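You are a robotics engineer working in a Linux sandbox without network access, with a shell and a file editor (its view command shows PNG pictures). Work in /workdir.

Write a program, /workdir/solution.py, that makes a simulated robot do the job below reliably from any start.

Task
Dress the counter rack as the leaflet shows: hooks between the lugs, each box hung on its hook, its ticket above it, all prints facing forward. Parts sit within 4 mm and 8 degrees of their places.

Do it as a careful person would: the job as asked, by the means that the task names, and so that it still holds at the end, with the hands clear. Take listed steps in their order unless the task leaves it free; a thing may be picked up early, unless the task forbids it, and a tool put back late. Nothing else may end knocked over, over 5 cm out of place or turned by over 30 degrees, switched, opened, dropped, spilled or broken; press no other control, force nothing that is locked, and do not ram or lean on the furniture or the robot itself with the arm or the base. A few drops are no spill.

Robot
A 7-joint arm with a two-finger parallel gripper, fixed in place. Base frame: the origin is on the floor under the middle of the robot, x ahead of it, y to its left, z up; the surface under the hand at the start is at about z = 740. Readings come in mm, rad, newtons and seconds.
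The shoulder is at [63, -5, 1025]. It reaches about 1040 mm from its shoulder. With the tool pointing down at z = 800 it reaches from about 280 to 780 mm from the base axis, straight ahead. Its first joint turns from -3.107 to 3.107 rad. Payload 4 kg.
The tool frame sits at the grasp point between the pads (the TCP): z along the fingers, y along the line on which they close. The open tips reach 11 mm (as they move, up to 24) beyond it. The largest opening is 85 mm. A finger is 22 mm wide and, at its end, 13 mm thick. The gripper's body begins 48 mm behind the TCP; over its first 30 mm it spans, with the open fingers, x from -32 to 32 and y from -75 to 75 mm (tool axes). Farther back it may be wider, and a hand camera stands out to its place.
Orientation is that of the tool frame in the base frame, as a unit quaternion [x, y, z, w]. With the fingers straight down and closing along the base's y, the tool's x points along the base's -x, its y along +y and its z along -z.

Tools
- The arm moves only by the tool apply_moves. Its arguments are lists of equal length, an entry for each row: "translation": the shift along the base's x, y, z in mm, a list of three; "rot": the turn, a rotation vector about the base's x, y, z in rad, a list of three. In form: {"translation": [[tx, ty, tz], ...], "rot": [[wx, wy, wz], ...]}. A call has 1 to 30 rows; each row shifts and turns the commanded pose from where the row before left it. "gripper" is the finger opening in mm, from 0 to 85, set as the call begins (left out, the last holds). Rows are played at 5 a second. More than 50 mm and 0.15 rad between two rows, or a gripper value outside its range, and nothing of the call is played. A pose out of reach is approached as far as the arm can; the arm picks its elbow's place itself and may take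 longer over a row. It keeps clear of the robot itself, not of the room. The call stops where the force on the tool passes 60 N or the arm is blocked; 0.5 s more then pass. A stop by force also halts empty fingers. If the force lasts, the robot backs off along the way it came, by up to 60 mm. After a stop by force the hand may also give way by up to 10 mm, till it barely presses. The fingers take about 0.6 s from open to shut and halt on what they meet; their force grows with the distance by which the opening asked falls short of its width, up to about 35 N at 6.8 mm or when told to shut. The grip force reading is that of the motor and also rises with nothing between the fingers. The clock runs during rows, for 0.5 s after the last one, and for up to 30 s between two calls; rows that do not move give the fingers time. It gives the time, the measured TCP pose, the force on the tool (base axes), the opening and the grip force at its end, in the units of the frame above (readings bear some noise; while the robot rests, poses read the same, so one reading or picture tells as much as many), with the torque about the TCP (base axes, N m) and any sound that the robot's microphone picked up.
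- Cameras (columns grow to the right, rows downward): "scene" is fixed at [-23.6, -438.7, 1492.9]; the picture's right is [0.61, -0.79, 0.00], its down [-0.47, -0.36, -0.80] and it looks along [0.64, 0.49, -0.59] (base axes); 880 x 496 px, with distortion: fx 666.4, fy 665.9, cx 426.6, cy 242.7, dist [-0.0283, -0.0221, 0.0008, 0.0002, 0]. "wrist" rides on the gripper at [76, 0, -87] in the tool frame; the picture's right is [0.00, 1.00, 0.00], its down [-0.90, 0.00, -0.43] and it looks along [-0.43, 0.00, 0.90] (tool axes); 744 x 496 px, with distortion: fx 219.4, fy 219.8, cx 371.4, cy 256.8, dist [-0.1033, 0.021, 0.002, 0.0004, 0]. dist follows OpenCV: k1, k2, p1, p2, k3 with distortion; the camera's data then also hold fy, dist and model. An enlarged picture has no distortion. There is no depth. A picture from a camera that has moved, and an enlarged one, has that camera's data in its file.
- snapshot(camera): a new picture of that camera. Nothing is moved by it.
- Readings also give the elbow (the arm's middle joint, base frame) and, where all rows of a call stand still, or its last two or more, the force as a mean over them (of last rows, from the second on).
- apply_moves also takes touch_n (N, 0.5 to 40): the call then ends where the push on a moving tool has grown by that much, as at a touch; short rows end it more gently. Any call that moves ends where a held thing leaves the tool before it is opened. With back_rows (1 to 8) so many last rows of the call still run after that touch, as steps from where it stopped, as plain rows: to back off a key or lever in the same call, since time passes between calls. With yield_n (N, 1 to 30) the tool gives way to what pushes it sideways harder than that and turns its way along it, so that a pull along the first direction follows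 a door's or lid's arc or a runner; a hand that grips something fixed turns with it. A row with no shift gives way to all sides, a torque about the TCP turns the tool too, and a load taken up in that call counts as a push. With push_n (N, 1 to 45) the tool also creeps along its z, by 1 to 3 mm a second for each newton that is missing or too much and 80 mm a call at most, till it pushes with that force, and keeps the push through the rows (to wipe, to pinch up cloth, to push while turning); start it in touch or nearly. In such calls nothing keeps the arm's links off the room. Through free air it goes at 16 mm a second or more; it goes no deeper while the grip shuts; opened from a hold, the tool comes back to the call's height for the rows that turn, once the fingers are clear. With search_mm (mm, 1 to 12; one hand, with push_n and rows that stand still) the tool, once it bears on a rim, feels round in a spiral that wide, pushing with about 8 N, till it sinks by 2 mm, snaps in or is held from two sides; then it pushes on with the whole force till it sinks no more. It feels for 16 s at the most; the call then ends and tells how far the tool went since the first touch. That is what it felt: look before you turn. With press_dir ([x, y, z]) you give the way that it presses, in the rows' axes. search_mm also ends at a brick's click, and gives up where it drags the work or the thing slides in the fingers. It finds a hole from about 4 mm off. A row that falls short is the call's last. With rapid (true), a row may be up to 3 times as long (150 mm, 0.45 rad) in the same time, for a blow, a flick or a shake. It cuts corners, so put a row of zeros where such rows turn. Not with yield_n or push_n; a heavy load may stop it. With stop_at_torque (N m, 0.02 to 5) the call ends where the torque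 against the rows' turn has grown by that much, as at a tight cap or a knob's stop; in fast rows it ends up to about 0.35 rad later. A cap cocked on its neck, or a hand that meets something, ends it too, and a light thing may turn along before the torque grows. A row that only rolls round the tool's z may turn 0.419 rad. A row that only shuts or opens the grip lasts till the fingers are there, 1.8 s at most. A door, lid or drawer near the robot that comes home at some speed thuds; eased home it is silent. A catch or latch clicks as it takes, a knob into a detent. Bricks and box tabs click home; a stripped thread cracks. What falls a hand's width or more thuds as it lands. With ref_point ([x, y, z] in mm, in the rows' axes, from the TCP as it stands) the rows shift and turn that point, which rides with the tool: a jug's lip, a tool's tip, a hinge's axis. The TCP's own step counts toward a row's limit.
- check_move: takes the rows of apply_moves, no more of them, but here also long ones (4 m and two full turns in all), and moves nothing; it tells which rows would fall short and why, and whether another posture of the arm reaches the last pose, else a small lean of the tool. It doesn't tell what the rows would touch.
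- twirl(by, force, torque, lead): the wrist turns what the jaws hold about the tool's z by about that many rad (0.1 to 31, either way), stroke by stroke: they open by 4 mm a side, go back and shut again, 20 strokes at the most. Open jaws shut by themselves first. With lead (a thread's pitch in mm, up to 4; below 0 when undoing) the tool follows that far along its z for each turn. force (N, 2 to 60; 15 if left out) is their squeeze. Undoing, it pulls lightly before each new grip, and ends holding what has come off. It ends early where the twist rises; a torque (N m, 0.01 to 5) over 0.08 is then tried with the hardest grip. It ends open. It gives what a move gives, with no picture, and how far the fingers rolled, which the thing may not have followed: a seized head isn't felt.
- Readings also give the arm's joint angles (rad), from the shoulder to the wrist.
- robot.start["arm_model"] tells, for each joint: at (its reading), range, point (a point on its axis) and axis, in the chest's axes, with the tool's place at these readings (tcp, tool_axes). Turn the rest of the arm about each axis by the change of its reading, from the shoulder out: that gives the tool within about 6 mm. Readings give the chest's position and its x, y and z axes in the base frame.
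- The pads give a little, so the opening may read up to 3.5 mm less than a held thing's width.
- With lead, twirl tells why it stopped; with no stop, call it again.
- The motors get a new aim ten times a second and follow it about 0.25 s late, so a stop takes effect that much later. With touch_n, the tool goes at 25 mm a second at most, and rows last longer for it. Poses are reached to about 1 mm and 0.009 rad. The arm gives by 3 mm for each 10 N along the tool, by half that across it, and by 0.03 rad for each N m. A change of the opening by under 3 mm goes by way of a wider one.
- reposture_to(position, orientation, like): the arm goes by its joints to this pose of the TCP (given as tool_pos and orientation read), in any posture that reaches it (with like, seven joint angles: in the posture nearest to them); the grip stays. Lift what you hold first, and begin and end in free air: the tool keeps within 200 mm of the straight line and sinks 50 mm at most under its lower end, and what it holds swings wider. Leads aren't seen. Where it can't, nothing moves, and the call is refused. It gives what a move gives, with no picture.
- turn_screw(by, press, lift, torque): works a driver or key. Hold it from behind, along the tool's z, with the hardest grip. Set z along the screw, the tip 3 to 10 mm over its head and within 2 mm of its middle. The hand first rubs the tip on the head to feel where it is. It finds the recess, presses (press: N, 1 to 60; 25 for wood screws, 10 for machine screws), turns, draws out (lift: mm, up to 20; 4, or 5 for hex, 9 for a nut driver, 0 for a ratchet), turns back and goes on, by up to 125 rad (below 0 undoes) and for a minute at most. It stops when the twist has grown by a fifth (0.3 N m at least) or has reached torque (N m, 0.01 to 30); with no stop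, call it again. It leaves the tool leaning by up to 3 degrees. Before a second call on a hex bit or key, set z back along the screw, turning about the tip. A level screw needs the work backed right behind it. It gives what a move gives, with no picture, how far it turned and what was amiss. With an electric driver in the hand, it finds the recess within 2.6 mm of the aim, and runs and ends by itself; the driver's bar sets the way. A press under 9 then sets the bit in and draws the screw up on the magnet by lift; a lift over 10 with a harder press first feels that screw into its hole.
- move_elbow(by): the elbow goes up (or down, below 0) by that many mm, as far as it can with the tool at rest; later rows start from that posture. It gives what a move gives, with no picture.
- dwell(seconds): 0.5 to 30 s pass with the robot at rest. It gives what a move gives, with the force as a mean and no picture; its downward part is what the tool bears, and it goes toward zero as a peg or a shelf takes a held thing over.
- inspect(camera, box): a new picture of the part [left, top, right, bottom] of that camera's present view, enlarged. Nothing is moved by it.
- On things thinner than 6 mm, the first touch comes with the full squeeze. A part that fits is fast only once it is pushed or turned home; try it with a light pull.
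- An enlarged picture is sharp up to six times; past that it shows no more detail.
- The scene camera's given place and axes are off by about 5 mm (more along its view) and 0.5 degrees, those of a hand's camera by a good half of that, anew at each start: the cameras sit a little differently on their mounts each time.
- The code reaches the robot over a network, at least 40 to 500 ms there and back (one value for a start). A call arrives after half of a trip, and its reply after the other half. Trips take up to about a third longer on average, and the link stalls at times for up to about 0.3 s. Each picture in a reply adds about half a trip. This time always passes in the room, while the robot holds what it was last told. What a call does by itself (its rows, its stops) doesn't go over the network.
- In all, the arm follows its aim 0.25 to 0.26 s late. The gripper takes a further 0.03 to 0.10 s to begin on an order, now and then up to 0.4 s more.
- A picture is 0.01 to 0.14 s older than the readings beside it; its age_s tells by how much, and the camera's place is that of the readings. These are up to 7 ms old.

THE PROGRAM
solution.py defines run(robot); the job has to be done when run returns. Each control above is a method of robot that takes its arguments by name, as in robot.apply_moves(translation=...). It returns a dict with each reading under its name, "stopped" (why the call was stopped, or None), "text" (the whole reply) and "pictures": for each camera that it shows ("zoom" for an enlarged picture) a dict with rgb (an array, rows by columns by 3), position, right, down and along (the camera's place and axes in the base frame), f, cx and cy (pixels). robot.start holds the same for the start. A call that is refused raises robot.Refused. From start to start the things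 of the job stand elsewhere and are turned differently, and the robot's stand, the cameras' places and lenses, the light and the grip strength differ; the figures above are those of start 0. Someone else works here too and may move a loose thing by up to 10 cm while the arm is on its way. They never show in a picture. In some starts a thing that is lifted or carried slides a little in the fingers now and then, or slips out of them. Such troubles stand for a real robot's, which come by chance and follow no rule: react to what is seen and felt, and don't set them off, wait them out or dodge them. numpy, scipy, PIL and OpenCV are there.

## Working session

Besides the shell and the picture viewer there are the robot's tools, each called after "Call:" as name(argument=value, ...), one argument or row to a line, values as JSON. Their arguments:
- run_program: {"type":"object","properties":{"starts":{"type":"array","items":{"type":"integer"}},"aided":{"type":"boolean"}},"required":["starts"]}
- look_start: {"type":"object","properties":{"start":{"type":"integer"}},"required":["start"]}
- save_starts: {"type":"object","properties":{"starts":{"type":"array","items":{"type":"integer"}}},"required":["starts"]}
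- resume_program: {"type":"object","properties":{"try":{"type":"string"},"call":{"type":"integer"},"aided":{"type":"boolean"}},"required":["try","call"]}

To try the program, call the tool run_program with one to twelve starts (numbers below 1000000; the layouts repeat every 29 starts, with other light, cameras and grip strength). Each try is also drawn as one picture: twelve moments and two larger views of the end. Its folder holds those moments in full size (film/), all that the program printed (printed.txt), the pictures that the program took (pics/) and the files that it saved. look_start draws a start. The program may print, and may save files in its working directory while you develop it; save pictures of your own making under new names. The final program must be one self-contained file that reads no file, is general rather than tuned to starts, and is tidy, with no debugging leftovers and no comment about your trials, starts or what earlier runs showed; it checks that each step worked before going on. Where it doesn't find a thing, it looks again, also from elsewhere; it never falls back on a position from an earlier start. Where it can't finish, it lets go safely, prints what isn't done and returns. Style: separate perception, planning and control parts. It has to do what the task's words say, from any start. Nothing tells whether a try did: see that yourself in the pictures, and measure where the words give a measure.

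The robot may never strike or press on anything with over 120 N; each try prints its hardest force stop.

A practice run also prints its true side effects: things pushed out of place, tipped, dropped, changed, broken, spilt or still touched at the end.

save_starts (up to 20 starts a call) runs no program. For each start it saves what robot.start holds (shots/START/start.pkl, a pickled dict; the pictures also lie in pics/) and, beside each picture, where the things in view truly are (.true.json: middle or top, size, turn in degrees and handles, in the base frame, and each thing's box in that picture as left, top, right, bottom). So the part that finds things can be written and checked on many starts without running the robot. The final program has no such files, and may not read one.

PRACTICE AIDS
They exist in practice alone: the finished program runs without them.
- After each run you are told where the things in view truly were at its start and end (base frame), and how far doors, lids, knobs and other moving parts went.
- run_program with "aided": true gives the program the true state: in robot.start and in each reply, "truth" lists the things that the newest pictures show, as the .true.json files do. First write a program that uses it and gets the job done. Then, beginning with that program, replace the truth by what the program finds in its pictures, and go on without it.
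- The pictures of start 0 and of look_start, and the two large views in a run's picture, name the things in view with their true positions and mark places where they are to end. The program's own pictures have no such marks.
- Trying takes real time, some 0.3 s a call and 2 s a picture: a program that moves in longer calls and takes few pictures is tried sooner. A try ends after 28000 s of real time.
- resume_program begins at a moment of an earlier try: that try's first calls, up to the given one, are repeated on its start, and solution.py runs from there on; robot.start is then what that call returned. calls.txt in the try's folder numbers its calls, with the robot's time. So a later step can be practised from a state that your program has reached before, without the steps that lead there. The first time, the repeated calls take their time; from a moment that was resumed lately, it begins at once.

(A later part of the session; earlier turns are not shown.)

```bash
cd /workdir && cat src/e_scene.py src/k_arm.py src/l_plan.py
```

```text
# ======================================================================================
# What is known of the table, and where the parts belong
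# ======================================================================================

class Scene:
    def __init__(self):
        self.rack = None
        self.hooks = [a_hook(f"{side} hook") for side in ("left", "middle", "right")]
        self.boxes, self.tickets = [a_box(colour) for colour in ORDER], [a_ticket(colour) for colour in ORDER]
        self.holders = holders()
        self.parts = self.hooks + self.boxes + self.tickets
        self.things = self.boxes + self.holders + self.tickets + self.hooks
        for index, part in enumerate(self.parts):
            part.seat = index % 3

    def blocks(self, *but):
        """The blocks of the rack and of all known things but these."""
        rack = [] if self.rack is None else placed(RACK.blocks, self.rack)
        return rack + [block for thing in self.things if thing not in but for block in thing.blocks()]

    def taken(self, *but):
        """The blocks of the known parts but these."""
        return [block for part in self.parts if part not in but for block in part.blocks()]

    def obstacles(self, *but):
        """Those blocks, and the table with what else stands on and around it: the leaflet, the things at
        its left end, the next table and the wall."""
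        if self.rack is None:
            return [Block((-2000, -2000, 0), (2000, 2000, TABLE_Z + 270))]
        left, right, front, back = FREE_TABLE
        room = [Block((-1500, front - 100, -200), (1500, back + 100, 0)),
                Block((-1200, 0, 0), (-125, 200, 285), pose((0, 58, 0), (-0.3, 0, 0))),
                Block((-1200, front, 0), (left - 10, back, 150)), Block((right + 20, front, 0), (1200, back, 40)),
                Block((-1500, back, 0), (1500, back + 100, 1200))]
        return self.blocks(*but) + placed(room, self.rack)

    def seat(self, index):
        return self.rack @ pose(((index - 1) * PITCH, 0, BAR_TOP))

    def goal(self, part):
        """Where the leaflet has this part."""
        below = PRONG_Z - HANGS_BELOW
        offset = {"hook": (0, 0, 0), "box": (0, -HANGS_AHEAD, below), "ticket": (0, 0, HEAD_TOP)}[part.kind]
        return self.seat(part.seat) @ pose(offset)

    def way_in(self, part):
        """The places through which a part passes onto the rack."""
        if part.kind == "hook":
            return [self.goal(part) @ pose(height * UP) for height in (PLATE + 10, PLATE / 2, 0)]
        hook = self.hooks[part.seat].place
        if part.kind == "ticket":
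            return [hook @ pose((0, 0, HEAD_TOP + height)) for height in (TONGUE + 10, 0)]
        ahead = PRONG_TIP[1] - 15
        prong = [(0, ahead, PRONG_TIP[2]), PRONG_TIP, (0, PRONG_BEND + 2, PRONG_Z), (0, -HANGS_AHEAD, PRONG_Z)]
        places = [pose(apply(hook, point) + HOLE_MIDDLE * DOWN, self.rack[:3, :3]) for point in prong]
        return places + [shifted(places[-1], (HANGS_BELOW - HOLE_MIDDLE) * DOWN)]

    def way_out(self, part):
        """The places through which a part came to where it is; it leaves through them backwards."""
        if part.kind == "box" and self.hooks[part.seat].done and apart(part.place, self.goal(part))[0] < 35:
            way = [pose(place[:3, 3], part.place[:3, :3]) for place in self.way_in(part)[:3]]
            return way + [shifted(part.place, 5 * UP), part.place]
        hung = part.kind != "box" and part.place[2, 2] > 0.9
        lift = 15 if not hung else PLATE + 10 if part.kind == "hook" else TONGUE + 10
        return [shifted(part.place, lift * UP), part.place]

    def misfit(self, part):
        """How far a part is from its place, as a share of what the task allows."""
        corners = corners_of(part.shape.blocks)
        middle, goal = (corners.min(axis=0) + corners.max(axis=0)) / 2, self.goal(part)
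        return max(np.linalg.norm(apply(part.place, middle) - apply(goal, middle)) / 4.0,
                   apart(part.place, goal)[1] / np.radians(8))


# ======================================================================================
# Planning: the arm's postures
# ======================================================================================

def tool_turn(heading, tilt):
    """The tool's rotation with the fingers leaning by tilt toward heading, the camera on that side."""
    c, s, ct, st = np.cos(heading), np.sin(heading), np.cos(tilt), np.sin(tilt)
    x, z = np.array([c * ct, s * ct, st]), np.array([c * st, s * st, -ct])
    return np.column_stack([x, np.cross(z, x), z])


class Kinematics:
    """The arm as a shoulder, an elbow and a wrist, with its lengths taken from the robot's own model.
    The third joint swivels the elbow; for a given swivel the other joints follow in closed form."""

    SWIVELS = np.array([0.0, 0.35, -0.35, 0.7, -0.7, 1.1, -1.1])
    SENSES = np.array([UP, BACK, DOWN, BACK, DOWN, BACK, DOWN])

    def __init__(self, start):
        model = start["arm_model"]
        chest = pose(start["chest position"], np.array(start["chest axes"]).T)
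        self.low, self.high = np.array(model["range"]).T
        points = apply(chest, np.vstack([model["point"], model["tcp"]]))
        self.shoulder = np.array([*points[0, :2], points[1, 2]])
        turns = self._turns(np.array(model["at"]))
        upper, fore = (points[3] - self.shoulder) @ turns[2], (points[5] - points[3]) @ turns[3]
        aside = (points[2] - self.shoulder) @ turns[1][:, 1]
        self.upper, self.fore = upper[2], fore[2]
        self.offsets = aside, (points[5] - points[2]) @ turns[3][:, 1]
        self.hand = (points[7] - points[5]) @ turns[6][:, 2]

    def _turns(self, joints):
        turns = [Rotation.from_rotvec(joints[..., i, None] * self.SENSES[i]).as_matrix() for i in range(7)]
        return list(itertools.accumulate(turns, np.matmul))

    def _wrist(self, swivel, bend):
        """The wrist's place, seen from the shoulder with the first two joints at zero."""
        out, (a, b) = self.fore * np.sin(bend), self.offsets
        return np.stack([out * np.cos(swivel) + b * np.sin(swivel), a + b * np.cos(swivel) - out * np.sin(swivel),
                         self.upper + self.fore * np.cos(bend)], axis=-1)

    def tools(self, joints):
        """The tool's poses for rows of joint angles."""
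        turns, out = self._turns(joints), np.tile(np.eye(4), (len(joints), 1, 1))
        wrist = self.shoulder + (turns[1] @ self._wrist(joints[:, 2], joints[:, 3])[..., None])[..., 0]
        out[:, :3, :3], out[:, :3, 3] = turns[6] * (-1, -1, 1), wrist + self.hand * turns[6][..., 2]
        return out

    def joints(self, tools, swivel):
        """Joint angles for these poses of the tool; the elbow is straight where one is out of reach."""
        wrist, (a, b) = tools[:, :3, 3] - self.hand * tools[:, :3, 2] - self.shoulder, self.offsets
        rest = (wrist ** 2).sum(axis=1) - self.upper ** 2 - self.fore ** 2 - a * a - b * b - 2 * a * b * np.cos(swivel)
        along, across = 2 * self.fore * self.upper, -2 * self.fore * a * np.sin(swivel)
        bend = np.arctan2(across, along) + np.arccos(np.clip(rest / np.hypot(along, across), -1, 1))
        x, y, z = self._wrist(swivel, bend).T
        out = np.sqrt(np.maximum(wrist[:, 0] ** 2 + wrist[:, 1] ** 2 - y * y, 1.0))
        joints = np.zeros((len(tools), 7))
        joints[:, :4] = np.column_stack([bearing(wrist.T) - np.arctan2(y, out),
                                         np.arctan2(out, wrist[:, 2]) - np.arctan2(x, z), 0 * x + swivel, bend])
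        m = np.swapaxes(self._turns(joints)[3], 1, 2) @ tools[:, :3, :3] * (-1, -1, 1)
        side = np.where(m[:, 0, 2] < 0, -1, 1)
        joints[:, 4] = -np.arctan2(side * m[:, 1, 2], side * m[:, 0, 2])
        joints[:, 5] = side * np.arccos(np.clip(m[:, 2, 2], -1, 1))
        joints[:, 6] = -np.arctan2(side * m[:, 2, 1], -side * m[:, 2, 0])
        return wrap(joints)

    def strain(self, joints):
        """How awkward postures are: near a joint's end, stretched, with a straight wrist or the elbow aside."""
        room = np.minimum(joints - self.low, self.high - joints)
        strain = (0.5 * joints[:, 2] ** 2 + 8 * (np.maximum(0, 0.4 - room) ** 2).sum(axis=1)
                  + 8 * np.maximum(0, 0.35 - np.abs(joints[:, 5])) ** 2 + 3 * np.maximum(0, 0.75 - joints[:, 3]) ** 2)
        return np.where((room.min(axis=1) < 0.08) | (joints[:, 3] < 0.3), np.inf, strain)

    def posture(self, tools):
        """The strain of the easiest way to follow these poses, and its joint angles at each of them."""
        tools, count = np.array(tools), len(self.SWIVELS)
        joints = self.joints(np.tile(tools, (count, 1, 1)), np.repeat(self.SWIVELS, len(tools)))
        strain = self.strain(joints).reshape(count, -1).max(axis=1)
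        joints = joints.reshape(count, -1, 7)
        strain[np.abs(np.diff(joints, axis=1)).max(axis=(1, 2), initial=0) > 1.2] = np.inf
        return strain.min(), joints[strain.argmin()]


# ======================================================================================
# Planning: grips, routes and viewpoints
# ======================================================================================

STAND_OFF = 70.0            # the open hand comes and goes along its own axis by this much
CRUISE = 125.0              # loose things reach no higher above the table
OPENINGS = (16.0, 8.0)      # the fingers open by the first of these for which there is room

# Poses of the tool in a thing's frame that are all turned alike, each with what speaks against it.
Grips = namedtuple("Grips", "tools width costs")
# One move of a part: the grip (the tool in its frame) and, unless it goes onto the rack, its way to a rest.
Transfer = namedtuple("Transfer", "tool width rest")


class Trouble(Exception):
    """A step could not be planned, or did not go as planned."""


def hand_room(gap, tools, obstacles):
    """How much room the hand has at these poses; all of it but the fingers is to keep a margin."""
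    blocks = hand_blocks(round(gap))
    return clearance(blocks[:4] + placed(blocks[4:], np.eye(4), grow=3.0), tools, obstacles, far=10.0)


def approach_room(gap, tools, obstacles):
    """How much room the open hand has on its way to each of these poses."""
    ways = tools[:, None] @ nudge(grid([0], [0], np.linspace(0, -STAND_OFF, 4), [0], [0], [0]))
    return hand_room(gap, ways.reshape(-1, 4, 4), obstacles).reshape(-1, 4).min(axis=1)


def grips_across(shape, held, axis, point, bites, asides, favourite, cost=0.0):
    """Grips that close on a block along the thing's x or y axis, from all around that axis.  The finger tips
    reach beyond the point by the bites.  Wide contact is best, and a lean near the favourite one."""
    width, flat = 2 * held.half[axis], [1 - axis, 2]
    outline = held.corners()[Block.SIGNS[:, axis] > 0][[0, 1, 3, 2]][:, flat].astype(np.float32)
    pad = np.array([(-11, 0, 0), (11, 0, 0), (11, 0, -36), (-11, 0, -36)]) + tip_reach(width) * UP
    shifts = grid(asides, [0], np.subtract(bites, tip_reach(width)), [0], [0], [0])
    for lean, side in itertools.product(np.arange(-15, 17) * np.pi / 16, (1, -1)):
        tools = pose(point, tool_turn((1 - axis) * np.pi / 2 + (side < 0) * np.pi, side * lean)) @ nudge(shifts)
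        areas = np.array([cv2.intersectConvexConvex(outline, p[:, flat].astype(np.float32))[0]
                          for p in apply(tools, pad)])
        good = (areas > 0.04 * held.half[flat].prod() * 4 ** (held.half.min() > 2)) & (areas > 3)
        good &= approach_room(width + OPENINGS[1], tools, shape.blocks) > 2
        good &= clearance(hand_blocks(round(width))[4:], tools, shape.blocks) > 2
        if good.any():
            costs = cost + 0.5 * abs(lean - favourite) + 0.5 * np.log(600 / areas[good]) + 0.02 * np.abs(shifts[good, 0])
            yield Grips(tools[good], width, costs + 0.1 * (side * lean < 0))


@functools.lru_cache(maxsize=None)
def grips_on(kind, shape):
    first, lean = shape.blocks[0], np.pi / 8
    if kind == "hook":
        clip = Block((-HEAD_WIDTH / 2, -HEAD_DEPTH / 2, -18), (HEAD_WIDTH / 2, HEAD_DEPTH / 2, HEAD_TOP))
        return [*grips_across(shape, clip, 1, (0, 0, 0), np.arange(-2, 15, 2), (-5, 0, 5), 0.0),
                *grips_across(shape, first, 0, shape.middle, np.arange(-4, 9), (-9, -6, -3, 0, 3, 6, 9), lean, 0.3)]
    if kind == "box":
        return [*grips_across(shape, first, 0, (0, 0, -22), np.arange(-4, 11, 2), (-4, 0, 4), lean),
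                *grips_across(shape, first, 1, (0, 0, -25), np.arange(-4, 11, 4), (0,), 0.0, 0.5)]
    return list(grips_across(shape, first, 0, (0, 0, 20), np.arange(-12, 11.5, 0.5), (-6, 0, 6), lean))


class Planner:
    def __init__(self, kinematics, scene):
        self.kinematics, self.scene = kinematics, scene

    def efforts(self, grips, places, obstacles):
        """For each of these grips, how hard it is to hold a thing through the places, with the open hand
        coming or going at the last one; infinite where that cannot be done."""
        out, usual = np.full(len(grips.tools), np.inf), grips.tools[grips.costs.argmin()]
        tools = [places[0] @ usual, places[-1] @ usual]
        strain = self.kinematics.posture(tools + [tools[1] @ pose(STAND_OFF * DOWN)])[0]
        if np.isfinite(strain) and tools[1][2, 2] < 0.25:
            held = np.array(places)[:, None] @ grips.tools
            room = hand_room(grips.width, held.reshape(-1, 4, 4), obstacles).reshape(len(places), -1).min(axis=0)
            for extra, opening in enumerate(OPENINGS):
                untried = np.flatnonzero((room > 0.25) & np.isinf(out))
                if len(untried):
                    free = untried[approach_room(grips.width + opening, held[-1, untried], obstacles) > 1.0]
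                    out[free] = strain + 0.4 * extra + 0.05 * np.maximum(2 - room[free], 0)
        return out

    def usable(self, families, places, obstacles):
        """The grips that serve at these places, with the effort there added to their costs."""
        for grips in families:
            costs = grips.costs + self.efforts(grips, places, obstacles)
            if np.isfinite(costs).any():
                yield Grips(grips.tools[np.isfinite(costs)], grips.width, costs[np.isfinite(costs)])

    def opening(self, width, tool, obstacles):
        room = [approach_room(width + opening, tool[None], obstacles)[0] for opening in OPENINGS]
        return width + (OPENINGS[0] if room[0] > min(1.0, room[1] - 0.1) else OPENINGS[1])

    def free_spots(self, part, count=3):
        """Points on the table, far from everything else and handy for the arm."""
        scene = self.scene
        points = apply(scene.rack, grid(np.arange(-380, 310, 20), np.arange(-220, 1, 20), [0]))
        post = [Block((-1, -1, 2), (1, 1, 60))]
        room = clearance(post, nudge(np.hstack([points, 0 * points])), scene.blocks(part), far=140.0)
        reach = np.linalg.norm((points - self.kinematics.shoulder)[:, :2], axis=1)
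        worth, spots = room - 0.25 * np.abs(reach - 480), []
        for _ in range(count):
            spots.append(points[worth.argmax()])
            worth[np.linalg.norm(points - spots[-1], axis=1) < 90] = -np.inf
        return spots

    def rests(self, part, rests):
        """Ways down to these rests, in free spots and turned all around."""
        others = self.scene.blocks(part)
        for spot, rest, turn in itertools.product(self.free_spots(part), rests, np.arange(8) * np.pi / 4):
            place = pose(spot, turn * UP) @ rest
            if clearance(part.shape.blocks, place[None], others)[0] > 15:
                yield [shifted(place, 15 * UP), place]

    def can_leave(self, part, place, tool, width):
        load = hand_blocks(round(width)) + placed(part.shape.blocks, inverse(tool))
        return bool(self.escapes(place @ tool, load, self.scene.obstacles(part)))

    def best_grip(self, part, families, *hovers):
        """The cheapest of these grips with which the part gets into free air from each of these places."""
        for grips in sorted(families, key=lambda grips: grips.costs.min()):
            tool = grips.tools[grips.costs.argmin()]
            if all(self.can_leave(part, hover, tool, grips.width) for hover in hovers):
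                return grips.costs.min(), tool, grips.width
        return np.inf, None, None

    def transfer(self, part):
        """The next move of a part: onto the rack, or else to a rest from which it can go there."""
        obstacles, way_out, way_in = self.scene.obstacles(part), self.scene.way_out(part), self.scene.way_in(part)
        families = grips_on(part.kind, part.shape)
        picks = list(self.usable(families, way_out, obstacles))
        cost, tool, width = self.best_grip(part, self.usable(picks, way_in, obstacles), way_out[0], way_in[0])
        if cost < 4:
            return Transfer(tool, width, None)
        best, puts = (cost, Transfer(tool, width, None)), list(self.usable(families, way_in, obstacles))
        for way in self.rests(part, part.halfway):
            cost, tool, width = self.best_grip(part, self.usable(picks, way, obstacles), way_out[0], way[0])
            if cost < best[0] and part.kind != "ticket":
                cost += min((grips.costs.min() for grips in self.usable(puts, way, obstacles)), default=5.0)
            if cost + 1 < best[0]:
                best = (cost + 1, Transfer(tool, width, way))
        if np.isinf(best[0]):
            raise Trouble(f"no grip takes the {part.name} from where it lies")
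        return best[1]

    def put_down(self, part, tool, width):
        """A way to set a held part down in a free spot."""
        grips, obstacles = Grips(tool[None], width, np.zeros(1)), self.scene.obstacles(part)
        ways = list(self.rests(part, part.halfway + part.fallen))
        efforts = [self.efforts(grips, [way[0], shifted(way[1], 2 * UP)], obstacles)[0] - (way[1] @ tool)[2, 2] ** 2
                   for way in ways]
        if not np.isfinite(efforts).any():
            raise Trouble(f"there is no room to set the {part.name} down")
        return ways[int(np.argmin(efforts))]

    def free_air(self, obstacles):
        return obstacles + [Block((-2000, -2000, 0), (2000, 2000, TABLE_Z + CRUISE))]

    def escapes(self, tool, load, obstacles, margin=20.0):
        """Short straight ways from a pose into free air, as lists of poses, shortest first."""
        home = unit((self.kinematics.shoulder - tool[:3, 3]) * (1, 1, 0))
        asides = [0 * UP, -50 * tool[:3, 2], *(110 * pose(turn=a * UP)[:3, :3] @ home for a in (0, 0.8, -0.8))]
        least, found = min(clearance(load, tool[None], obstacles)[0] - 0.5, 6.0), []
        for aside, slope in itertools.product(asides, (0.0, 0.6)):
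            corner = shifted(tool, aside)
            if clearance(load, between([tool, corner]), obstacles).min() < least:
                continue
            tops = np.array([shifted(corner, height * (UP + slope * home)) for height in np.arange(0, 271, 15.0)])
            passable = np.minimum.accumulate(clearance(load, tops, obstacles)) >= least
            free = np.flatnonzero(passable & (clearance(load, tops, self.free_air(obstacles)) > margin))
            for index in free[:7:3]:
                way = [tool] + [corner] * bool(aside.any()) + [tops[index]] * bool(index)
                if np.isfinite(self.kinematics.posture(way)[0]) or len(way) == 1:
                    found.append((1.5 * np.linalg.norm(aside) + 15 * index * (1 + slope), way))
            if len(found) >= 6:
                break
        return sorted(found, key=lambda item: item[0])

    def route(self, tool, joints, goals, load, obstacles):
        """How the hand and its load get to the first of the goals, in a posture that lets the others follow:
        the poses of a straight way out, the joint angles to swing to, and the poses of a straight way in."""
        kinematics, free_air, arrivals = self.kinematics, self.free_air(obstacles), []
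        for length, way in self.escapes(goals[0], load, obstacles):
            strain, postures = kinematics.posture(way[::-1] + list(goals[1:]))
            if np.isfinite(strain):
                arrivals.append((length + 100 * strain, postures[0], way[::-1][1:]))
        pairs = itertools.product(self.escapes(tool, load, obstacles), arrivals)
        for (_, way_out), (_, end, way_in) in sorted(pairs, key=lambda pair: pair[0][0] + pair[1][0]):
            before, after = kinematics.joints(np.array([tool, way_out[-1]]), joints[2])
            line = np.linspace(joints + wrap(after - before), end, 40)
            if clearance(load, kinematics.tools(line), free_air).min() > 15:
                return way_out[1:], end, way_in
        raise Trouble("no free route")

    def viewpoint(self, points, camera, heading, slant, distance, subject=None):
        """A pose of the tool from which its camera sees these points, from about this way and distance."""
        middle, obstacles = np.mean(points, axis=0), self.free_air(self.scene.obstacles())
        blockers, best = self.scene.blocks(subject), (np.inf, None)
        wishes = grid((0, 0.35, -0.35, 0.8, -0.8, 1.4, -1.4, 2.2, -2.2), (0, 0.2, -0.2, 0.4), (0, 60, -50, 130))
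        wishes = sorted((0.8 * abs(a) + 1.5 * abs(b) + 0.003 * abs(c), a, b, c) for a, b, c in wishes)
        for cost, turned, lower, farther in wishes:
            if cost >= best[0]:
                break
            turn = tool_turn(heading + turned, slant + lower + 0.15)
            eye = middle - (distance + farther) * tool_turn(heading + turned, slant + lower)[:, 2]
            tool = pose(eye - turn @ camera[:3, 3], turn)
            cost += self.kinematics.posture([tool])[0]
            if cost < best[0] and clearance(hand_blocks(85), tool[None], obstacles)[0] > 30:
                if subject is not None and blockers:
                    cost += 3 * np.any([block.hides(eye, points) for block in blockers], axis=0).mean()
                best = min(best, (cost, tool), key=lambda item: item[0])
        if best[1] is None:
            raise Trouble("no viewpoint within reach")
        return best[1]
```

```bash
cd /workdir && cat src/m_control.py src/n_lookout.py
```

```text
# ======================================================================================
# Control: moving the arm and taking pictures
# ======================================================================================

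class Arm:
    """The robot's calls in terms of poses.  While `width` is set, a thing that wide is in the fingers."""

    def __init__(self, robot):
        self.robot, self.width = robot, None
        self.kinematics = Kinematics(robot.start)
        self._read(robot.start)
        self.lens = View(robot.start["pictures"]["wrist"])
        self.mounts = [inverse(self.tool) @ self.lens.given]
        self.correction, self.grey = np.eye(4), None

    def _read(self, reply):
        self.tool = pose(reply["tool_pos"], Rotation.from_quat(reply["orientation"]).as_matrix())
        self.joints, self.gap, self.stopped = np.array(reply["joint angles"]), reply["finger_gap"], reply["stopped"]
        self.reply = reply  # DEV
        if self.width and self.gap < self.width - 5:
            self.width = None
            note("LOST", self, self.tool, "")  # DEV
            raise Trouble("the part slipped from the fingers")

    def _call(self, control, **arguments):
        try:
            self._read(getattr(self.robot, control)(**arguments))
        except self.robot.Refused as refusal:
            raise Trouble(f"{control} was refused: {refusal}") from refusal

    def _rows(self, shifts, turns, **options):
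        self._call("apply_moves", translation=np.array(shifts).tolist(), rot=np.array(turns).tolist(), **options)

    def move(self, *goals, speed=150.0, **options):
        """Go through these poses on straight lines; true if the way was not cut short."""
        shifts, turns = [], []
        for start, goal in zip((self.tool,) + goals, goals):
            shift, turn = goal[:3, 3] - start[:3, 3], turn_between(start, goal)
            rows = 1 + int(max(np.linalg.norm(shift) * 5 / speed, np.linalg.norm(turn) / 0.13))
            shifts += [shift / rows] * rows
            turns += [turn / rows] * rows
        for i in range(0, len(shifts), 30):
            self._rows(shifts[i:i + 30], turns[i:i + 30], **options)
            note("move", self, goals[-1], options)  # DEV
            if self.stopped:
                return False
        return not goals or apart(self.tool, goals[-1])[0] < 8

    def go(self, *goals, speed=150.0):
        if not self.move(*goals, speed=speed):
            raise Trouble(f"a move was cut short: {self.stopped}")

    def feel(self, *goals, speed=20.0):
        """Go through these poses gently; true if nothing was touched on the way."""
        return self.move(*goals, speed=speed, touch_n=4.0)

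    def settle(self, goal, within=0.5):
        """Take out what is left of the distance to a goal in free air."""
        for _ in range(4):
            distance, angle = apart(self.tool, goal)
            if distance < within and angle < 0.006:
                break
            self.go(goal, speed=60.0)

    def grip(self, gap, **options):
        self.width = None
        self._rows(np.zeros((4, 3)), np.zeros((4, 3)), gripper=float(min(gap, 85.0)), **options)
        note("grip", self, self.tool, gap)  # DEV

    def swing(self, joints):
        """Go by the joints to this posture, in legs short enough to keep to the planned arc."""
        legs = int(np.ceil(np.max(np.abs(joints - self.joints) / (0.7, 0.5, 0.7, 0.7, 1.0, 1.0, 1.8)) - 0.01))
        for posture in np.linspace(self.joints, joints, legs + 1)[1:]:
            tool = self.kinematics.tools(posture[None])[0]
            self._call("reposture_to", position=tool[:3, 3].tolist(), like=posture.tolist(),
                       orientation=Rotation.from_matrix(tool[:3, :3]).as_quat().tolist())
            note("swing", self, tool, f"{self.joints} off {np.abs(self.joints - posture).max():.2f}")  # DEV
            if self.stopped or apart(self.tool, tool)[0] > 15:
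                raise Trouble(f"a swing was cut short: {self.stopped}")

    @property
    def mount(self):
        """The hand camera's reported pose in the tool frame, averaged over the pictures so far."""
        mounts = np.array(self.mounts)
        return pose(mounts[:, :3, 3].mean(axis=0), Rotation.from_matrix(mounts[:, :3, :3]).mean().as_matrix())

    def picture(self, points=None, margin=10.0):
        """A picture from the hand camera at rest: all of its view, or enlarged around these points."""
        self._call("dwell", seconds=0.5)
        if points is None:
            picture = self.robot.snapshot(camera="wrist")["pictures"]["wrist"]
        else:
            local, size = apply(inverse(self.tool @ self.mount @ self.correction), points), self.lens.size
            pixels, extra = self.lens.pixels(local), margin * self.lens.focal[0] / max(np.median(local[:, 2]), 50.0)
            half = size * np.clip(np.max((np.ptp(pixels, axis=0) / 2 + extra) / size), 1 / 12, 1 / 2)
            middle = np.clip((pixels.min(axis=0) + pixels.max(axis=0)) / 2, half, size - half)
            box = [int(round(edge)) for edge in (*(middle - half), *(middle + half))]
            reply = self.robot.inspect(camera="wrist", box=box)
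            picture = reply["pictures"]["zoom"]
            self.seen = reply.get("truth")  # DEV
        view = View(picture, self.correction, self.grey)
        self.mounts.append(inverse(self.tool) @ view.given)
        view.tool = view.given @ inverse(self.mount)
        view.hand = placed(hand_blocks(round(self.gap) + 1)[:7], view.tool)
        keep_picture(view, picture, self)  # DEV
        return view


class Pilot:
    """Takes the hand, with what it holds, from place to place."""

    def __init__(self, arm, scene):
        self.arm, self.scene, self.planner = arm, scene, Planner(arm.kinematics, scene)

    def travel(self, goals, load=()):
        """Go to the first of these poses, in a posture from which the others can be followed."""
        arm = self.arm
        blocks = hand_blocks(round(arm.gap)) + list(load)
        way_out, joints, way_in = self.planner.route(arm.tool, arm.joints, goals, blocks, self.scene.obstacles())
        arm.go(*way_out)
        arm.swing(joints)
        arm.go(*way_in, speed=100.0)

    def look(self, points, heading, slant, distance, subject=None, margin=10.0):
        """A picture of these points from about this way and distance."""
        camera = self.arm.mount @ self.arm.correction
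        self.travel([self.planner.viewpoint(points, camera, heading, slant, distance, subject)])
        return self.arm.picture(points, margin)


# ======================================================================================
# Control: looking for things, and looking whether they are where they should be
# ======================================================================================

SEEN = 0.5                  # the least score of a thing that is taken as seen


class Lookout:
    def __init__(self, pilot):
        self.pilot, self.arm, self.scene = pilot, pilot.arm, pilot.scene

    @property
    def ahead(self):
        """The heading from the rack's front toward its back."""
        return bearing(self.scene.rack[:3, 1])

    def outward(self, point):
        return bearing(point - self.arm.kinematics.shoulder)

    def _overviews(self):
        """Pictures of the whole table, from both cameras and with the arm in various places."""
        for heading in (None, 0.0, 0.8, -0.8, 1.5, -1.5):
            if heading is not None:
                spot = pose(TABLE_Z * UP, heading * UP) @ pose(560 * RIGHT)
                yield self.pilot.look(apply(spot, grid((-450, 450), (-450, 450), [0])), heading, 0.3, 520.0)
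            yield View(self.arm.robot.snapshot(camera="scene")["pictures"]["scene"])

    def find_rack(self):
        """Find the rack, and with it the hand camera's true place.  What hangs on the rack goes with it."""
        scene, before, rack = self.scene, self.scene.rack, Thing("rack", RACK, "yellow")
        label_rest = [pose(-np.mean(LABEL[2:]) * BACK)]
        table = ground(pose(TABLE_Z * UP), (-1000, 1000, -1000, 1000), 10.0, [])
        for overview in self._overviews():
            fits = search(rack, label_rest, [overview], table, step=10.0)
            log("RACK", [round(float(f.score), 2) for f in fits])  # DEV
            if not fits or fits[0].score < SEEN:
                continue
            scene.rack = pose([*fits[0].place[:2, 3], TABLE_Z], bearing(fits[0].place[:3, 0]) * UP)
            points = apply(scene.rack, [(x, y, z) for x in (-135, 135) for y, z in ((-90, 0), (0, LUG_TOP))])
            views = [self.pilot.look(points, self.ahead + turn, 0.1, 290.0, margin=20.0) for turn in (-1.4, 0, 1.4)]
            scene.rack, correction, support = calibrate(views, scene.rack)
            log("CALIB", scene.rack.tolist(), correction[:3, 3], turn_between(np.eye(4), correction) * 1000, support)  # DEV
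            if support > (0.8 if before is None else 0.6):
                self.arm.correction = correction
                for part in scene.parts:
                    if part.done:
                        part.place = scene.rack @ inverse(before) @ part.place
                return
            scene.rack = before
        raise Trouble("the rack was not found")

    def _tiles(self, y, slant):
        tiles = [grid((x - 190, x + 190), (y - 195, y + 195), [0]) for x in (-300, -150, 0, 150, 280)]
        nearer_first = 1 if apply(inverse(self.scene.rack), self.arm.tool[:3, 3])[0] < 0 else -1
        views = []
        for tile in tiles[::nearer_first]:
            with contextlib.suppress(Trouble):
                views.append(self.pilot.look(apply(self.scene.rack, tile), self.ahead, slant, 430.0))
        if len(views) < 3:
            raise Trouble("the table cannot be looked over")
        self.arm.grey = np.median([plain_grey(view.rgb) for view in views], axis=0)
        for view in views:
            view.grey = self.arm.grey
        return views

    def fit(self, thing, views, place, slide=2.0, sink=0.4, lean=0.02, turn=0.03, blockers=()):
        """The thing's fit near a place, in those of the views that show it."""
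        views = showing(views, apply(place, thing.shape.middle), -30) or views
        guess = about(place, thing.shape, slide, sink, lean, turn)
        fit = refine(thing.shape, views, guess, self.scene.blocks(thing) + list(blockers))
        show(thing, views, fit, place)  # DEV
        return fit

    def survey(self):
        """Look over the table: check what is known and seek what is not."""
        scene = self.scene
        if self.arm.gap < 80:
            self.pilot.travel([self.pilot.planner.viewpoint(
                apply(scene.rack, [(0, -100, 0)]), self.arm.mount, self.ahead, 0.3, 430.0)])
            self.arm.grip(85)
        views = self._tiles(-95, 0.3)
        fit = refine(RACK, views, about(scene.rack, RACK, 3.0, 0.2, 0.001, 0.01), scene.taken())
        log("RACK again", fit.score, fit.support, apart(fit.place, scene.rack))  # DEV
        if fit.score < SEEN or apart(fit.place, scene.rack)[0] > 2.5:
            self.find_rack()
            views = self._tiles(-95, 0.3)
        for thing in scene.things:
            if thing.place is not None and not thing.done and showing(views, thing.middle()):
                fit = self.fit(thing, views, thing.place)
                thing.place = fit.place
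                if fit.score < SEEN:
                    thing.lose()
        for again in (None, (90, 0.3), (-60, 0.75)):
            lost = [thing for thing in scene.things if thing.place is None and thing.tries < MOST_TRIES]
            if again and any(thing.kind != "holder" for thing in lost):
                views = self._tiles(*again)
            elif again:
                break
            for thing in lost:
                self.seek(thing, views)

    def _searches(self, thing, views):
        """Where to seek a thing, likeliest first: rests, views, and a frame with an area in it."""
        scene = self.scene
        holder = {"hook": scene.holders[0], "ticket": scene.holders[1]}.get(thing.kind)
        if holder is not None and holder.place is not None:
            if thing.kind == "ticket" and thing is next(t for t in scene.tickets if t.place is None):
                along = holder.place[:3, 1] * np.sign(holder.place[:3, 1] @ scene.rack[:3, 1])
                views.append(self.pilot.look(corners_of(holder.blocks()), bearing(along), 0.5, 340.0, holder, 45.0))
            area = (-80, 80, -5, 5) if thing.kind == "hook" else (-5, 5, -50, 50)
            yield thing.laid_out, pose(holder.place[:3, 3], bearing(holder.place[:3, 0]) * UP), area
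        elif thing.last_seen is None or not thing.fallen:
            yield thing.laid_out, scene.rack, FREE_TABLE
        if thing.fallen and thing.last_seen is not None:
            x, y, _ = apply(inverse(scene.rack) @ thing.last_seen, thing.shape.middle)
            yield thing.fallen, scene.rack, (x - 160, x + 160, y - 160, y + 160)
        if thing.fallen:
            yield thing.fallen, scene.rack, np.add(FREE_TABLE, (-60, 150, 0, 0))

    def seek(self, thing, views):
        scene, doubtful = self.scene, []
        for rests, frame, area in self._searches(thing, views):
            loose = rests is thing.fallen
            points = ground(frame, area, 5.0, scene.blocks(thing) if loose else [])
            fits = search(thing, rests, views, points, scene.blocks(thing), scene.taken(thing))
            log("SEEK", thing.name, loose, [(round(float(f.score), 2), where(scene, f.place)) for f in fits])  # DEV
            for fit in (fit for fit in fits[:3] if fit.score > 0.85 * SEEN):
                if loose or thing.kind == "box" or fit.score < 1.15 * SEEN:
                    fit = self.look_closely(thing, fit.place, loose)
                else:
                    fit = self.fit(thing, views, fit.place)._replace(score=1.0)
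                if fit.score > 1.4 * SEEN:
                    thing.place = fit.place
                    return
                doubtful.append(fit)
        best = max(doubtful, key=lambda fit: fit.score, default=None)
        if best and best.score > 1.1 * SEEN:
            thing.place = best.place

    def look_closely(self, thing, place, loose):
        """A thing's fit near a place, from two close views; for a box, with its print on the side where it is."""
        scene, middle = self.scene, apply(place, thing.shape.middle)
        heading, broad = self.outward(middle), place[:3, 1]
        if thing.kind == "box" and abs(broad[2]) < 0.6:
            heading += wrap(2 * (bearing(broad) - heading)) / 2
        points, views = apply(place, corners_of(thing.shape.blocks)), []
        for turn in (-0.55, 0.55):
            with contextlib.suppress(Trouble):
                views.append(self.pilot.look(points, heading + turn, 0.55, 320.0, thing, 25.0))
        if loose and views:
            spot = pose([*middle[:2], TABLE_Z])
            fits = search(thing, thing.fallen, views, ground(spot, (-24, 24, -24, 24), 4.0, scene.blocks(thing)),
                          scene.blocks(thing), scene.taken(thing), step=4.0)
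            fits = [self.fit(thing, views, fit.place, 1.5, 1.5, 0.05, 0.05) for fit in fits[:3]]
        else:
            fits = [self.fit(thing, views, place)] if views else []
        fit = max(fits, key=lambda fit: fit.score, default=Fit(place, 0.0, 0.0))
        if thing.kind == "box":
            vote = print_ahead(thing, fit.place, views, scene.blocks(thing))
            log("  print", vote)  # DEV
            if vote < 0:
                fit = self.fit(thing, views, fit.place @ pose(turn=np.pi * UP))
        return fit

    def confirm(self, part):
        """Check from where the hand is that a part has not moved, and sharpen its place."""
        fit = self.fit(part, [self.arm.picture(corners_of(part.blocks()), 14.0)], part.place)
        if fit.score < SEEN or apart(fit.place, part.place)[0] > 6:
            part.lose()
            raise Trouble(f"the {part.name} is no longer where it was")
        part.place = fit.place

    def front_views(self, parts):
        points = np.vstack([apply(self.scene.goal(part), corners_of(part.shape.blocks)) for part in parts])
        return [self.pilot.look(points, self.ahead + turn, 0.85, 290.0, margin=15.0) for turn in (-0.6, 0.6)]

    def judge(self, part, views, place):
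        """Find a part near a place on the rack and note whether it sits as it should."""
        fit = self.fit(part, views, place, 2.5, 2.0, 0.04, 0.04)
        if fit.score < SEEN and part.kind == "box":
            fit = self.fit(part, views, place, 12.0, 4.0, 0.08, 0.15)
        part.place = fit.place
        if part.kind == "box" and print_ahead(part, fit.place, views, self.scene.blocks(part)) < -0.2:
            part.place = fit.place @ pose(turn=np.pi * UP)
        part.done = self.scene.misfit(part) < 0.95
        log("  JUDGE", part.name, f"{fit.score:.2f} misfit {self.scene.misfit(part):.2f}", rel(self.scene.goal(part), part.place))  # DEV
        if fit.score < SEEN:
            part.lose()

    def check(self, part, place):
        """Judge a part that was let go on the rack: from where the hand is and, in doubt, from the front."""
        self.judge(part, [self.arm.picture(apply(place, corners_of(part.shape.blocks)), 14.0)], place)
        if not part.done:
            self.judge(part, self.front_views([part]), place)

    def check_rack(self):
        """Judge all that is on the rack, from the front."""
        for seat in range(3):
            parts = [part for part in self.scene.parts if part.seat == seat and part.done]
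            views = self.front_views(parts) if parts else []
            for part in parts:
                self.judge(part, views, part.place)
```

```bash
cd /workdir && cat src/o_job.py src/z_dev.py; cat dev.py; cat build.py; cat tmp/sheet.py
```

```text
# ======================================================================================
# Control: handling the parts
# ======================================================================================

class Handler:
    """Picks parts up and puts them on the rack.  `hand` is the held part's pose in the tool frame."""

    def __init__(self, pilot, lookout):
        self.pilot, self.lookout = pilot, lookout
        self.arm, self.scene, self.planner = pilot.arm, pilot.scene, pilot.planner
        self.part = self.hand = self.width = None

    def tool_for(self, place):
        return place @ inverse(self.hand)

    def carry(self, places):
        tools = [self.tool_for(place) for place in places]
        self.pilot.travel(tools + [tools[-1] @ pose(STAND_OFF * DOWN)], placed(self.part.shape.blocks, self.hand))

    def pick(self, part, transfer):
        arm, scene = self.arm, self.scene
        grasp, lifted = part.place @ transfer.tool, scene.way_out(part)[0] @ transfer.tool
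        self.pilot.travel([grasp @ pose(STAND_OFF * DOWN), grasp, lifted])
        arm.grip(self.planner.opening(transfer.width, grasp, scene.obstacles(part)))
        self.lookout.confirm(part)
        grasp = part.place @ transfer.tool
        arm.go(grasp @ pose(50 * DOWN), speed=60.0)
        try:
            if not arm.feel(grasp, speed=25.0) and apart(arm.tool, grasp)[0] > 4:
                raise Trouble(f"something is in the way of the {part.name}")
            self.lookout.confirm(part)
            self.close_on(part, transfer)
        except Trouble:
            arm.move(arm.tool @ pose(STAND_OFF * DOWN), speed=60.0)
            raise
        way = [self.tool_for(place @ inverse(part.place) @ arm.tool @ self.hand) for place in scene.way_out(part)]
        part.lose()
        arm.go(*way[-2::-1], speed=40.0)
        self.measure()

    def close_on(self, part, transfer):
        arm, grasp = self.arm, part.place @ transfer.tool
        opening, flat = arm.gap, part.kind == "ticket" and abs(part.place[2, 1]) > 0.95
        if apart(arm.tool, grasp)[0] > 0.8 and not arm.stopped:
            arm.feel(grasp, speed=10.0)
        if flat:
            arm.grip(transfer.width + 6)
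            arm.feel(shifted(grasp, 5 * DOWN), speed=6.0)
        hand = inverse(arm.tool) @ part.place
        arm.grip(0, **({"push_n": 2.0, "press_dir": DOWN.tolist()} if flat else {}))
        arm.grip(0)
        if abs(arm.gap - transfer.width) > 4:
            arm.grip(opening)
            part.lose()
            raise Trouble(f"the fingers did not close on the {part.name}")
        self.part, self.hand, self.width = part, between_pads(hand, part.shape), transfer.width
        arm.width = transfer.width

    def measure(self, beside=None):
        """See how the part sits in the hand now and, in the same picture, where another one is."""
        arm, part = self.arm, self.part
        points = apply(arm.tool @ self.hand, corners_of(part.shape.blocks))
        view = arm.picture(points if beside is None else np.vstack([points, beside.blocks()[0].corners()]))
        shape, sliding = part.shape.pinched(inverse(self.hand), self.width), 6.0 if part.kind == "box" else 4.0
        guess = Guess(view.tool @ self.hand, pad_frame(view.tool, self.width), (0.4, 1.5, sliding, 0.04, 0.012, 0.012))
        fit = refine(shape, [view], guess, self.scene.blocks())
        show(part, [view], fit, guess.place, "held")  # DEV
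        if fit.score < 0.8 * SEEN:
            raise Trouble(f"the {part.name} sits oddly in the fingers")
        self.hand = between_pads(inverse(view.tool) @ fit.place, part.shape)
        if beside is not None:
            fit = self.lookout.fit(beside, [view], beside.place, 1.0, 0.2, 0.02, 0.01,
                                   placed(part.shape.blocks, fit.place))
            beside.place = fit.place if fit.score > SEEN else beside.place

    def height_over(self, place):
        return (inverse(place) @ self.arm.tool @ self.hand)[2, 3]

    def hang_hook(self, aside):
        """Lower the hook over the bar, its long front plate first; true once it is felt to rest there."""
        arm, goal = self.arm, self.scene.goal(self.part) @ pose(aside)
        by_the_sides = self.width == HEAD_WIDTH
        arm.settle(self.tool_for(goal @ pose((0, -1.5, PLATE + 6))), 0.8)
        if not arm.feel(self.tool_for(goal @ pose((0, -1.5, 26)))):
            return False
        arm.settle(self.tool_for(goal @ pose((0, 0, 24))))
        touched = not arm.feel(self.tool_for(goal @ pose(7 * DOWN)), speed=10.0)
        log("  HOOK height", self.height_over(goal), touched)  # DEV
        return touched and self.height_over(goal) < (9.0 if by_the_sides else 3.0)

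    def hang_box(self, aside):
        """Pass the box's tab along the prong and lower it; true if nothing stopped it."""
        tools = [self.tool_for(place @ pose(np.take(aside, (0, 2, 1)) * 2)) for place in self.scene.way_in(self.part)]
        self.arm.settle(tools[0], 1.0)
        if not self.arm.feel(*tools[1:-1]):
            return False
        self.arm.feel(self.tool_for(self.scene.way_in(self.part)[-1] @ pose(1.5 * DOWN)), speed=8.0)
        return True

    def slot_ticket(self, aside):
        """Lower the ticket's tongue into the hook's slot; true once the card is down on the hook."""
        goal = self.scene.way_in(self.part)[-1] @ pose(0.7 * np.array(aside))
        self.arm.settle(self.tool_for(goal @ pose((TONGUE + 4) * UP)), 0.4)
        self.arm.feel(self.tool_for(goal @ pose(2.5 * DOWN)), speed=8.0)
        log("  TICKET height", self.height_over(goal))  # DEV
        return self.height_over(goal) < 4.0

    def put_on_rack(self):
        part, scene = self.part, self.scene
        put = {"hook": self.hang_hook, "box": self.hang_box, "ticket": self.slot_ticket}[part.kind]
        self.carry(scene.way_in(part))
        for aside in ((0, 0, 0), (0, 0, 0), (0, -1, 0), (0, 1, 0), (1.5, 0, 0), (-1.5, 0, 0)):
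            self.measure(None if part.kind == "hook" else scene.hooks[part.seat])
            if put(aside):
                return self.lookout.check(part, self.let_go())
            self.arm.go(self.tool_for(scene.way_in(part)[0]), speed=30.0)
        raise Trouble(f"the {part.name} does not go into its place")

    def set_down(self, way):
        """Put the held part down on the table, by feel."""
        part, rest = self.part, way[-1]
        self.carry([shifted(rest, 45 * UP), shifted(rest, 3 * UP)])
        self.arm.feel(self.tool_for(shifted(rest, (2 if part.kind == "ticket" else 8) * DOWN)), speed=15.0)
        part.place = self.let_go()
        self.lookout.confirm(part)

    def let_go(self):
        """Open the fingers and draw the hand back.  Gives the place at which the part was let go."""
        arm, place = self.arm, self.arm.tool @ self.hand
        arm.grip(self.planner.opening(self.width, arm.tool, self.scene.obstacles()))
        self.part.last_seen, self.part = place, None
        arm.go(arm.tool @ pose(STAND_OFF * DOWN), speed=60.0)
        return place

    def free_hand(self):
        """After trouble: set down what is still in the fingers, or note where it was lost."""
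        arm, part = self.arm, self.part
        if part is None:
            return
        try:
            if arm.gap > 1.5:
                self.set_down(self.planner.put_down(part, inverse(self.hand), self.width))
        finally:
            if self.part is not None:
                part.last_seen, self.part = arm.tool @ self.hand, None
                if arm.gap > 1.5:
                    arm.feel(shifted(arm.tool, (arm.tool[2, 3] - TABLE_Z) * DOWN), speed=25.0)
                    arm.grip(arm.gap + OPENINGS[0])
                    arm.move(arm.tool @ pose(STAND_OFF * DOWN), speed=60.0)


# ======================================================================================
# The job
# ======================================================================================

MOST_TRIES = 7


class Job:
    def __init__(self, robot):
        self.scene = Scene()
        self.pilot = Pilot(Arm(robot), self.scene)
        self.lookout = Lookout(self.pilot)
        self.handler = Handler(self.pilot, self.lookout)
        watch(self)  # DEV

    def next_part(self):
        """The next part in the leaflet's order: hooks, boxes, tickets.  Of those, the least tried and nearest."""
        scene, shoulder = self.scene, self.pilot.arm.kinematics.shoulder
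        for parts in (scene.hooks, scene.boxes, scene.tickets):
            parts = [part for part in parts if not part.done and part.tries < MOST_TRIES
                     and (part.kind == "hook" or scene.hooks[part.seat].done)]
            if parts:
                return min(parts, key=lambda part: (
                    part.tries // 2, 0 if part.place is None else np.linalg.norm(part.middle() - shoulder)))
        return None

    def handle(self, part):
        part.tries += 1
        if part.place is None:
            raise Trouble(f"the {part.name} is not in sight")
        transfer = self.pilot.planner.transfer(part)
        log("PART", part.name, where(self.scene, part.place), describe(transfer))  # DEV
        self.handler.pick(part, transfer)
        if transfer.rest:
            self.handler.set_down(transfer.rest)
        else:
            self.handler.put_on_rack()

    def recover(self, part):
        """Free the hand and look anew, at the rack too if the part was lost right at its place."""
        with contextlib.suppress(Trouble):
            self.handler.free_hand()
        with contextlib.suppress(Trouble):
            goal = self.scene.goal(part)
            if part.place is None and part.last_seen is not None and apart(part.last_seen, goal)[0] < 50:
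                last_seen = part.last_seen
                self.lookout.judge(part, self.lookout.front_views([part]), goal)
                part.last_seen = last_seen
            self.lookout.survey()

    def work(self):
        self.lookout.find_rack()
        self.lookout.survey()
        for _ in range(3):
            while (part := self.next_part()) is not None:
                try:
                    self.handle(part)
                except Trouble as trouble:
                    print(f"{part.name}: {trouble}; looking again")
                    log("TROUBLE", trouble)  # DEV
                    self.recover(part)
            self.lookout.check_rack()
            if self.next_part() is None:
                break

    def finish(self):
        """Leave the hand empty and clear of the rack, and tell what is not done."""
        with contextlib.suppress(Trouble):
            self.handler.free_hand()
        with contextlib.suppress(Trouble):
            if self.scene.rack is not None:
                above = apply(self.scene.rack, [(0, -120, 0)])
                self.pilot.travel([self.pilot.planner.viewpoint(
                    above, self.pilot.arm.mount, self.lookout.ahead, 0.3, 480.0)])
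        undone = [part.name for part in self.scene.parts if not part.done]
        print("Not done: " + ", ".join(undone) if undone else "The rack is dressed.")


def run(robot):
    job = Job(robot)
    try:
        job.work()
    except Trouble as trouble:
        print(f"Giving up: {trouble}")
    finally:
        job.finish()
        report(job)  # DEV


import pickle, time, traceback
np.set_printoptions(suppress=True, precision=2, linewidth=200)
LOG = open("log.txt", "w")
COUNT = [0]
JOB = [None]
T0 = time.time()
NAMES = {"hook": "display hook", "ticket": "hook ticket", "red box": "crayon box", "green box": "chalk box", "blue box": "paper clip box"}
def log(*a):
    print(*a, file=LOG, flush=True)
def watch(job): JOB[0] = job
def note(kind, arm, goal, extra):
    r = arm.reply; S = JOB[0].scene
    at = arm.tool[:3, 3] if S.rack is None else apply(inverse(S.rack), arm.tool[:3, 3])
    skip = ('t','tool_pos','orientation','contact_force','mean force','wrist_torque','finger_gap','grasp_force','joint angles','elbow','chest position','chest axes',"joints allow a turn about the tool's z of")
    log(f"      {kind} t={r['t']} at {at.round(1)} miss {(arm.tool[:3,3]-goal[:3,3]).round(1)} {np.linalg.norm(turn_between(arm.tool,goal)):.3f} F {np.array(r['contact_force'])} gap {arm.gap} {extra or '' if isinstance(extra,dict) else extra} {arm.stopped or ''}",
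        *[l for l in r['text'].split('\n') if l.split(':')[0] not in skip and l != arm.stopped and not l.startswith('stopped')])
def keep_picture(view, picture, arm):
    COUNT[0] += 1
    view.n = COUNT[0]; view.truth = getattr(arm, 'seen', None)
    S = JOB[0].scene
    p = dict(picture); p['rgb'] = cv2.imencode('.jpg', picture['rgb'], [cv2.IMWRITE_JPEG_QUALITY, 97, cv2.IMWRITE_JPEG_SAMPLING_FACTOR, cv2.IMWRITE_JPEG_SAMPLING_FACTOR_444])[1]
    with open("views.pkl", "ab") as f:
        pickle.dump(dict(n=COUNT[0], pic=p, correction=arm.correction, grey=arm.grey, tool=view.tool, gap=arm.gap, truth=view.truth, rack=S.rack,
                         places={t.name: t.place for t in S.things}, hand=JOB[0].handler.hand), f)
    log(f"      picture {COUNT[0]} f={picture['f']:.0f} real {time.time()-T0:.0f}")
def rel(a, b):
    d = inverse(a) @ b
    return f"{d[:3,3].round(1)} {np.degrees(turn_between(np.eye(4), d)).round(1)}"
def where(S, place):
    p = inverse(S.rack) @ place
    return f"{p[:3,3].round(0)} yaw {np.degrees(bearing(p[:3,0])):.0f} down {-p[2,:3].round(2)}"
def centre_of(thing, place):
    c = corners_of(thing.shape.blocks)
    return apply(place, (0, -31.8, -8.5) if thing.kind == 'hook' else (c.min(0) + c.max(0)) / 2)
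def show(thing, views, fit, place, tag="fit"):
    c = centre_of(thing, fit.place); err = ''
    T = [t for v in views for t in (v.truth or []) if t['name'] == NAMES.get(thing.name, NAMES.get(thing.kind, thing.name))]
    if T:
        t = min(T, key=lambda t: np.linalg.norm(t['centre'] - c))
        err = f"TRUE err {(JOB[0].scene.rack[:3,:3].T @ (c - t['centre'])).round(1)} tilt {np.degrees(np.arccos(np.clip(fit.place[2,2],-1,1))):.0f}/{t['tilt']}"
    log(f"    {tag} {thing.name} pics {[v.n for v in views]} score {fit.score:.2f} sup {fit.support:.2f} moved {rel(place, fit.place)} {err}")
    with open("fits.pkl", "ab") as f:
        pickle.dump(dict(tag=tag, name=thing.name, pics=[v.n for v in views], place=fit.place, guess=place, score=fit.score), f)
def describe(transfer):
    tool = transfer.tool; x = abs(tool[0, 1]) > .5; z = tool[:3, 2]
    lean = np.degrees(np.arctan2(z[1] if x else z[0], -z[2])); side = np.sign((np.cross(tool[:3, 0], z))[0 if x else 1]) * (-1 if x else 1)
    return f"{'xy'[1-int(x)]}{lean:+.0f}{'+' if side>0 else '-'} tip {apply(tool,(0,0,tip_reach(transfer.width))).round(1)} " + (f"REST {where(JOB[0].scene, transfer.rest[-1])}" if transfer.rest else '')
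def report(job):
    log("END", job.pilot.arm.reply['t'], f"real {time.time()-T0:.0f}", [(p.name, p.tries) for p in job.scene.parts if p.tries != 1 or not p.done])
    if job.scene.rack is not None:
        with open("end.pkl", "wb") as f: pickle.dump(dict(rack=job.scene.rack, places={t.name: t.place for t in job.scene.things}), f)
import glob,pickle,json,os,sys,time,re
import numpy as np, cv2
from mont import mont
np.set_printoptions(suppress=True,precision=2,linewidth=200)
G={}
def load(g,upto='y'):
    global G; G=g
    for f in sorted(glob.glob('/workdir/src/[a-y]_*.py')):
        if os.path.basename(f)[0]<=upto: exec(compile(open(f).read(),f,'exec'),g)
def draw(view,shape,place,img=None,col=(255,0,255),text=None):
    if img is None: img=view.rgb[:,:,::-1].copy()
    P=G['apply'](place,shape.edges_seen(G['apply'](G['inverse'](place),view.eye))[0])
    for u in view.project(P[view.sees(P)]):
        cv2.circle(img,(int(u[0]*16),int(u[1]*16)),18,col,-1,cv2.LINE_AA,4)
    if text: cv2.putText(img,text,(5,28),0,.9,(0,255,255),2)
    return img
def views_of(run):
    out={}
    with open(f'/workdir/runs/{run}/views.pkl','rb') as f:
        while True:
            try: d=pickle.load(f)
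            except EOFError: break
            d['pic']['rgb']=cv2.imdecode(d['pic']['rgb'],1); out[d['n']]=d
    return out
def mkview(d,corr=None,grey=None):
    v=G['View'](d['pic'],d['correction'] if corr is None else corr,grey if grey is not None else d.get('grey')); v.tool=d['tool']
    if v.tool is not None: v.hand=G['placed'](G['hand_blocks'](round(d['gap'])+1)[:7],v.tool)
    v.n=d['n']; return v
def tpose(t, local): return G['pose'](t['centre'], [0, 0, np.radians(t['yaw'])]) @ G['pose'](local)
import glob,sys,re
final='final' in sys.argv
src=''.join(open(f).read() for f in sorted(glob.glob('/workdir/src/[a-y]_*.py')))
if final: src=''.join(l for l in src.splitlines(True) if not l.rstrip().endswith('# DEV'))
else:
    src+=open('/workdir/src/z_dev.py').read()
    for a in sys.argv[1:]: src+='\n'+open(a).read()
compile(src,'solution.py','exec'); open('/workdir/solution.py','w').write(src); print(len(src.splitlines()),'lines')
import sys; sys.path.insert(0,'/workdir')
from dev import *
V=views_of(sys.argv[1]); cols,w=int(sys.argv[2]),int(sys.argv[3]); ims=[]
for n in eval(sys.argv[4]):
    if n in V:
        i=V[n]['pic']['rgb'][:,:,::-1].copy(); cv2.putText(i,str(n),(5,30),0,1,(0,255,255),2); ims.append(i)
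mont(ims,cols,'/workdir/tmp/m.jpg',w); print(len(V),'ok')
```

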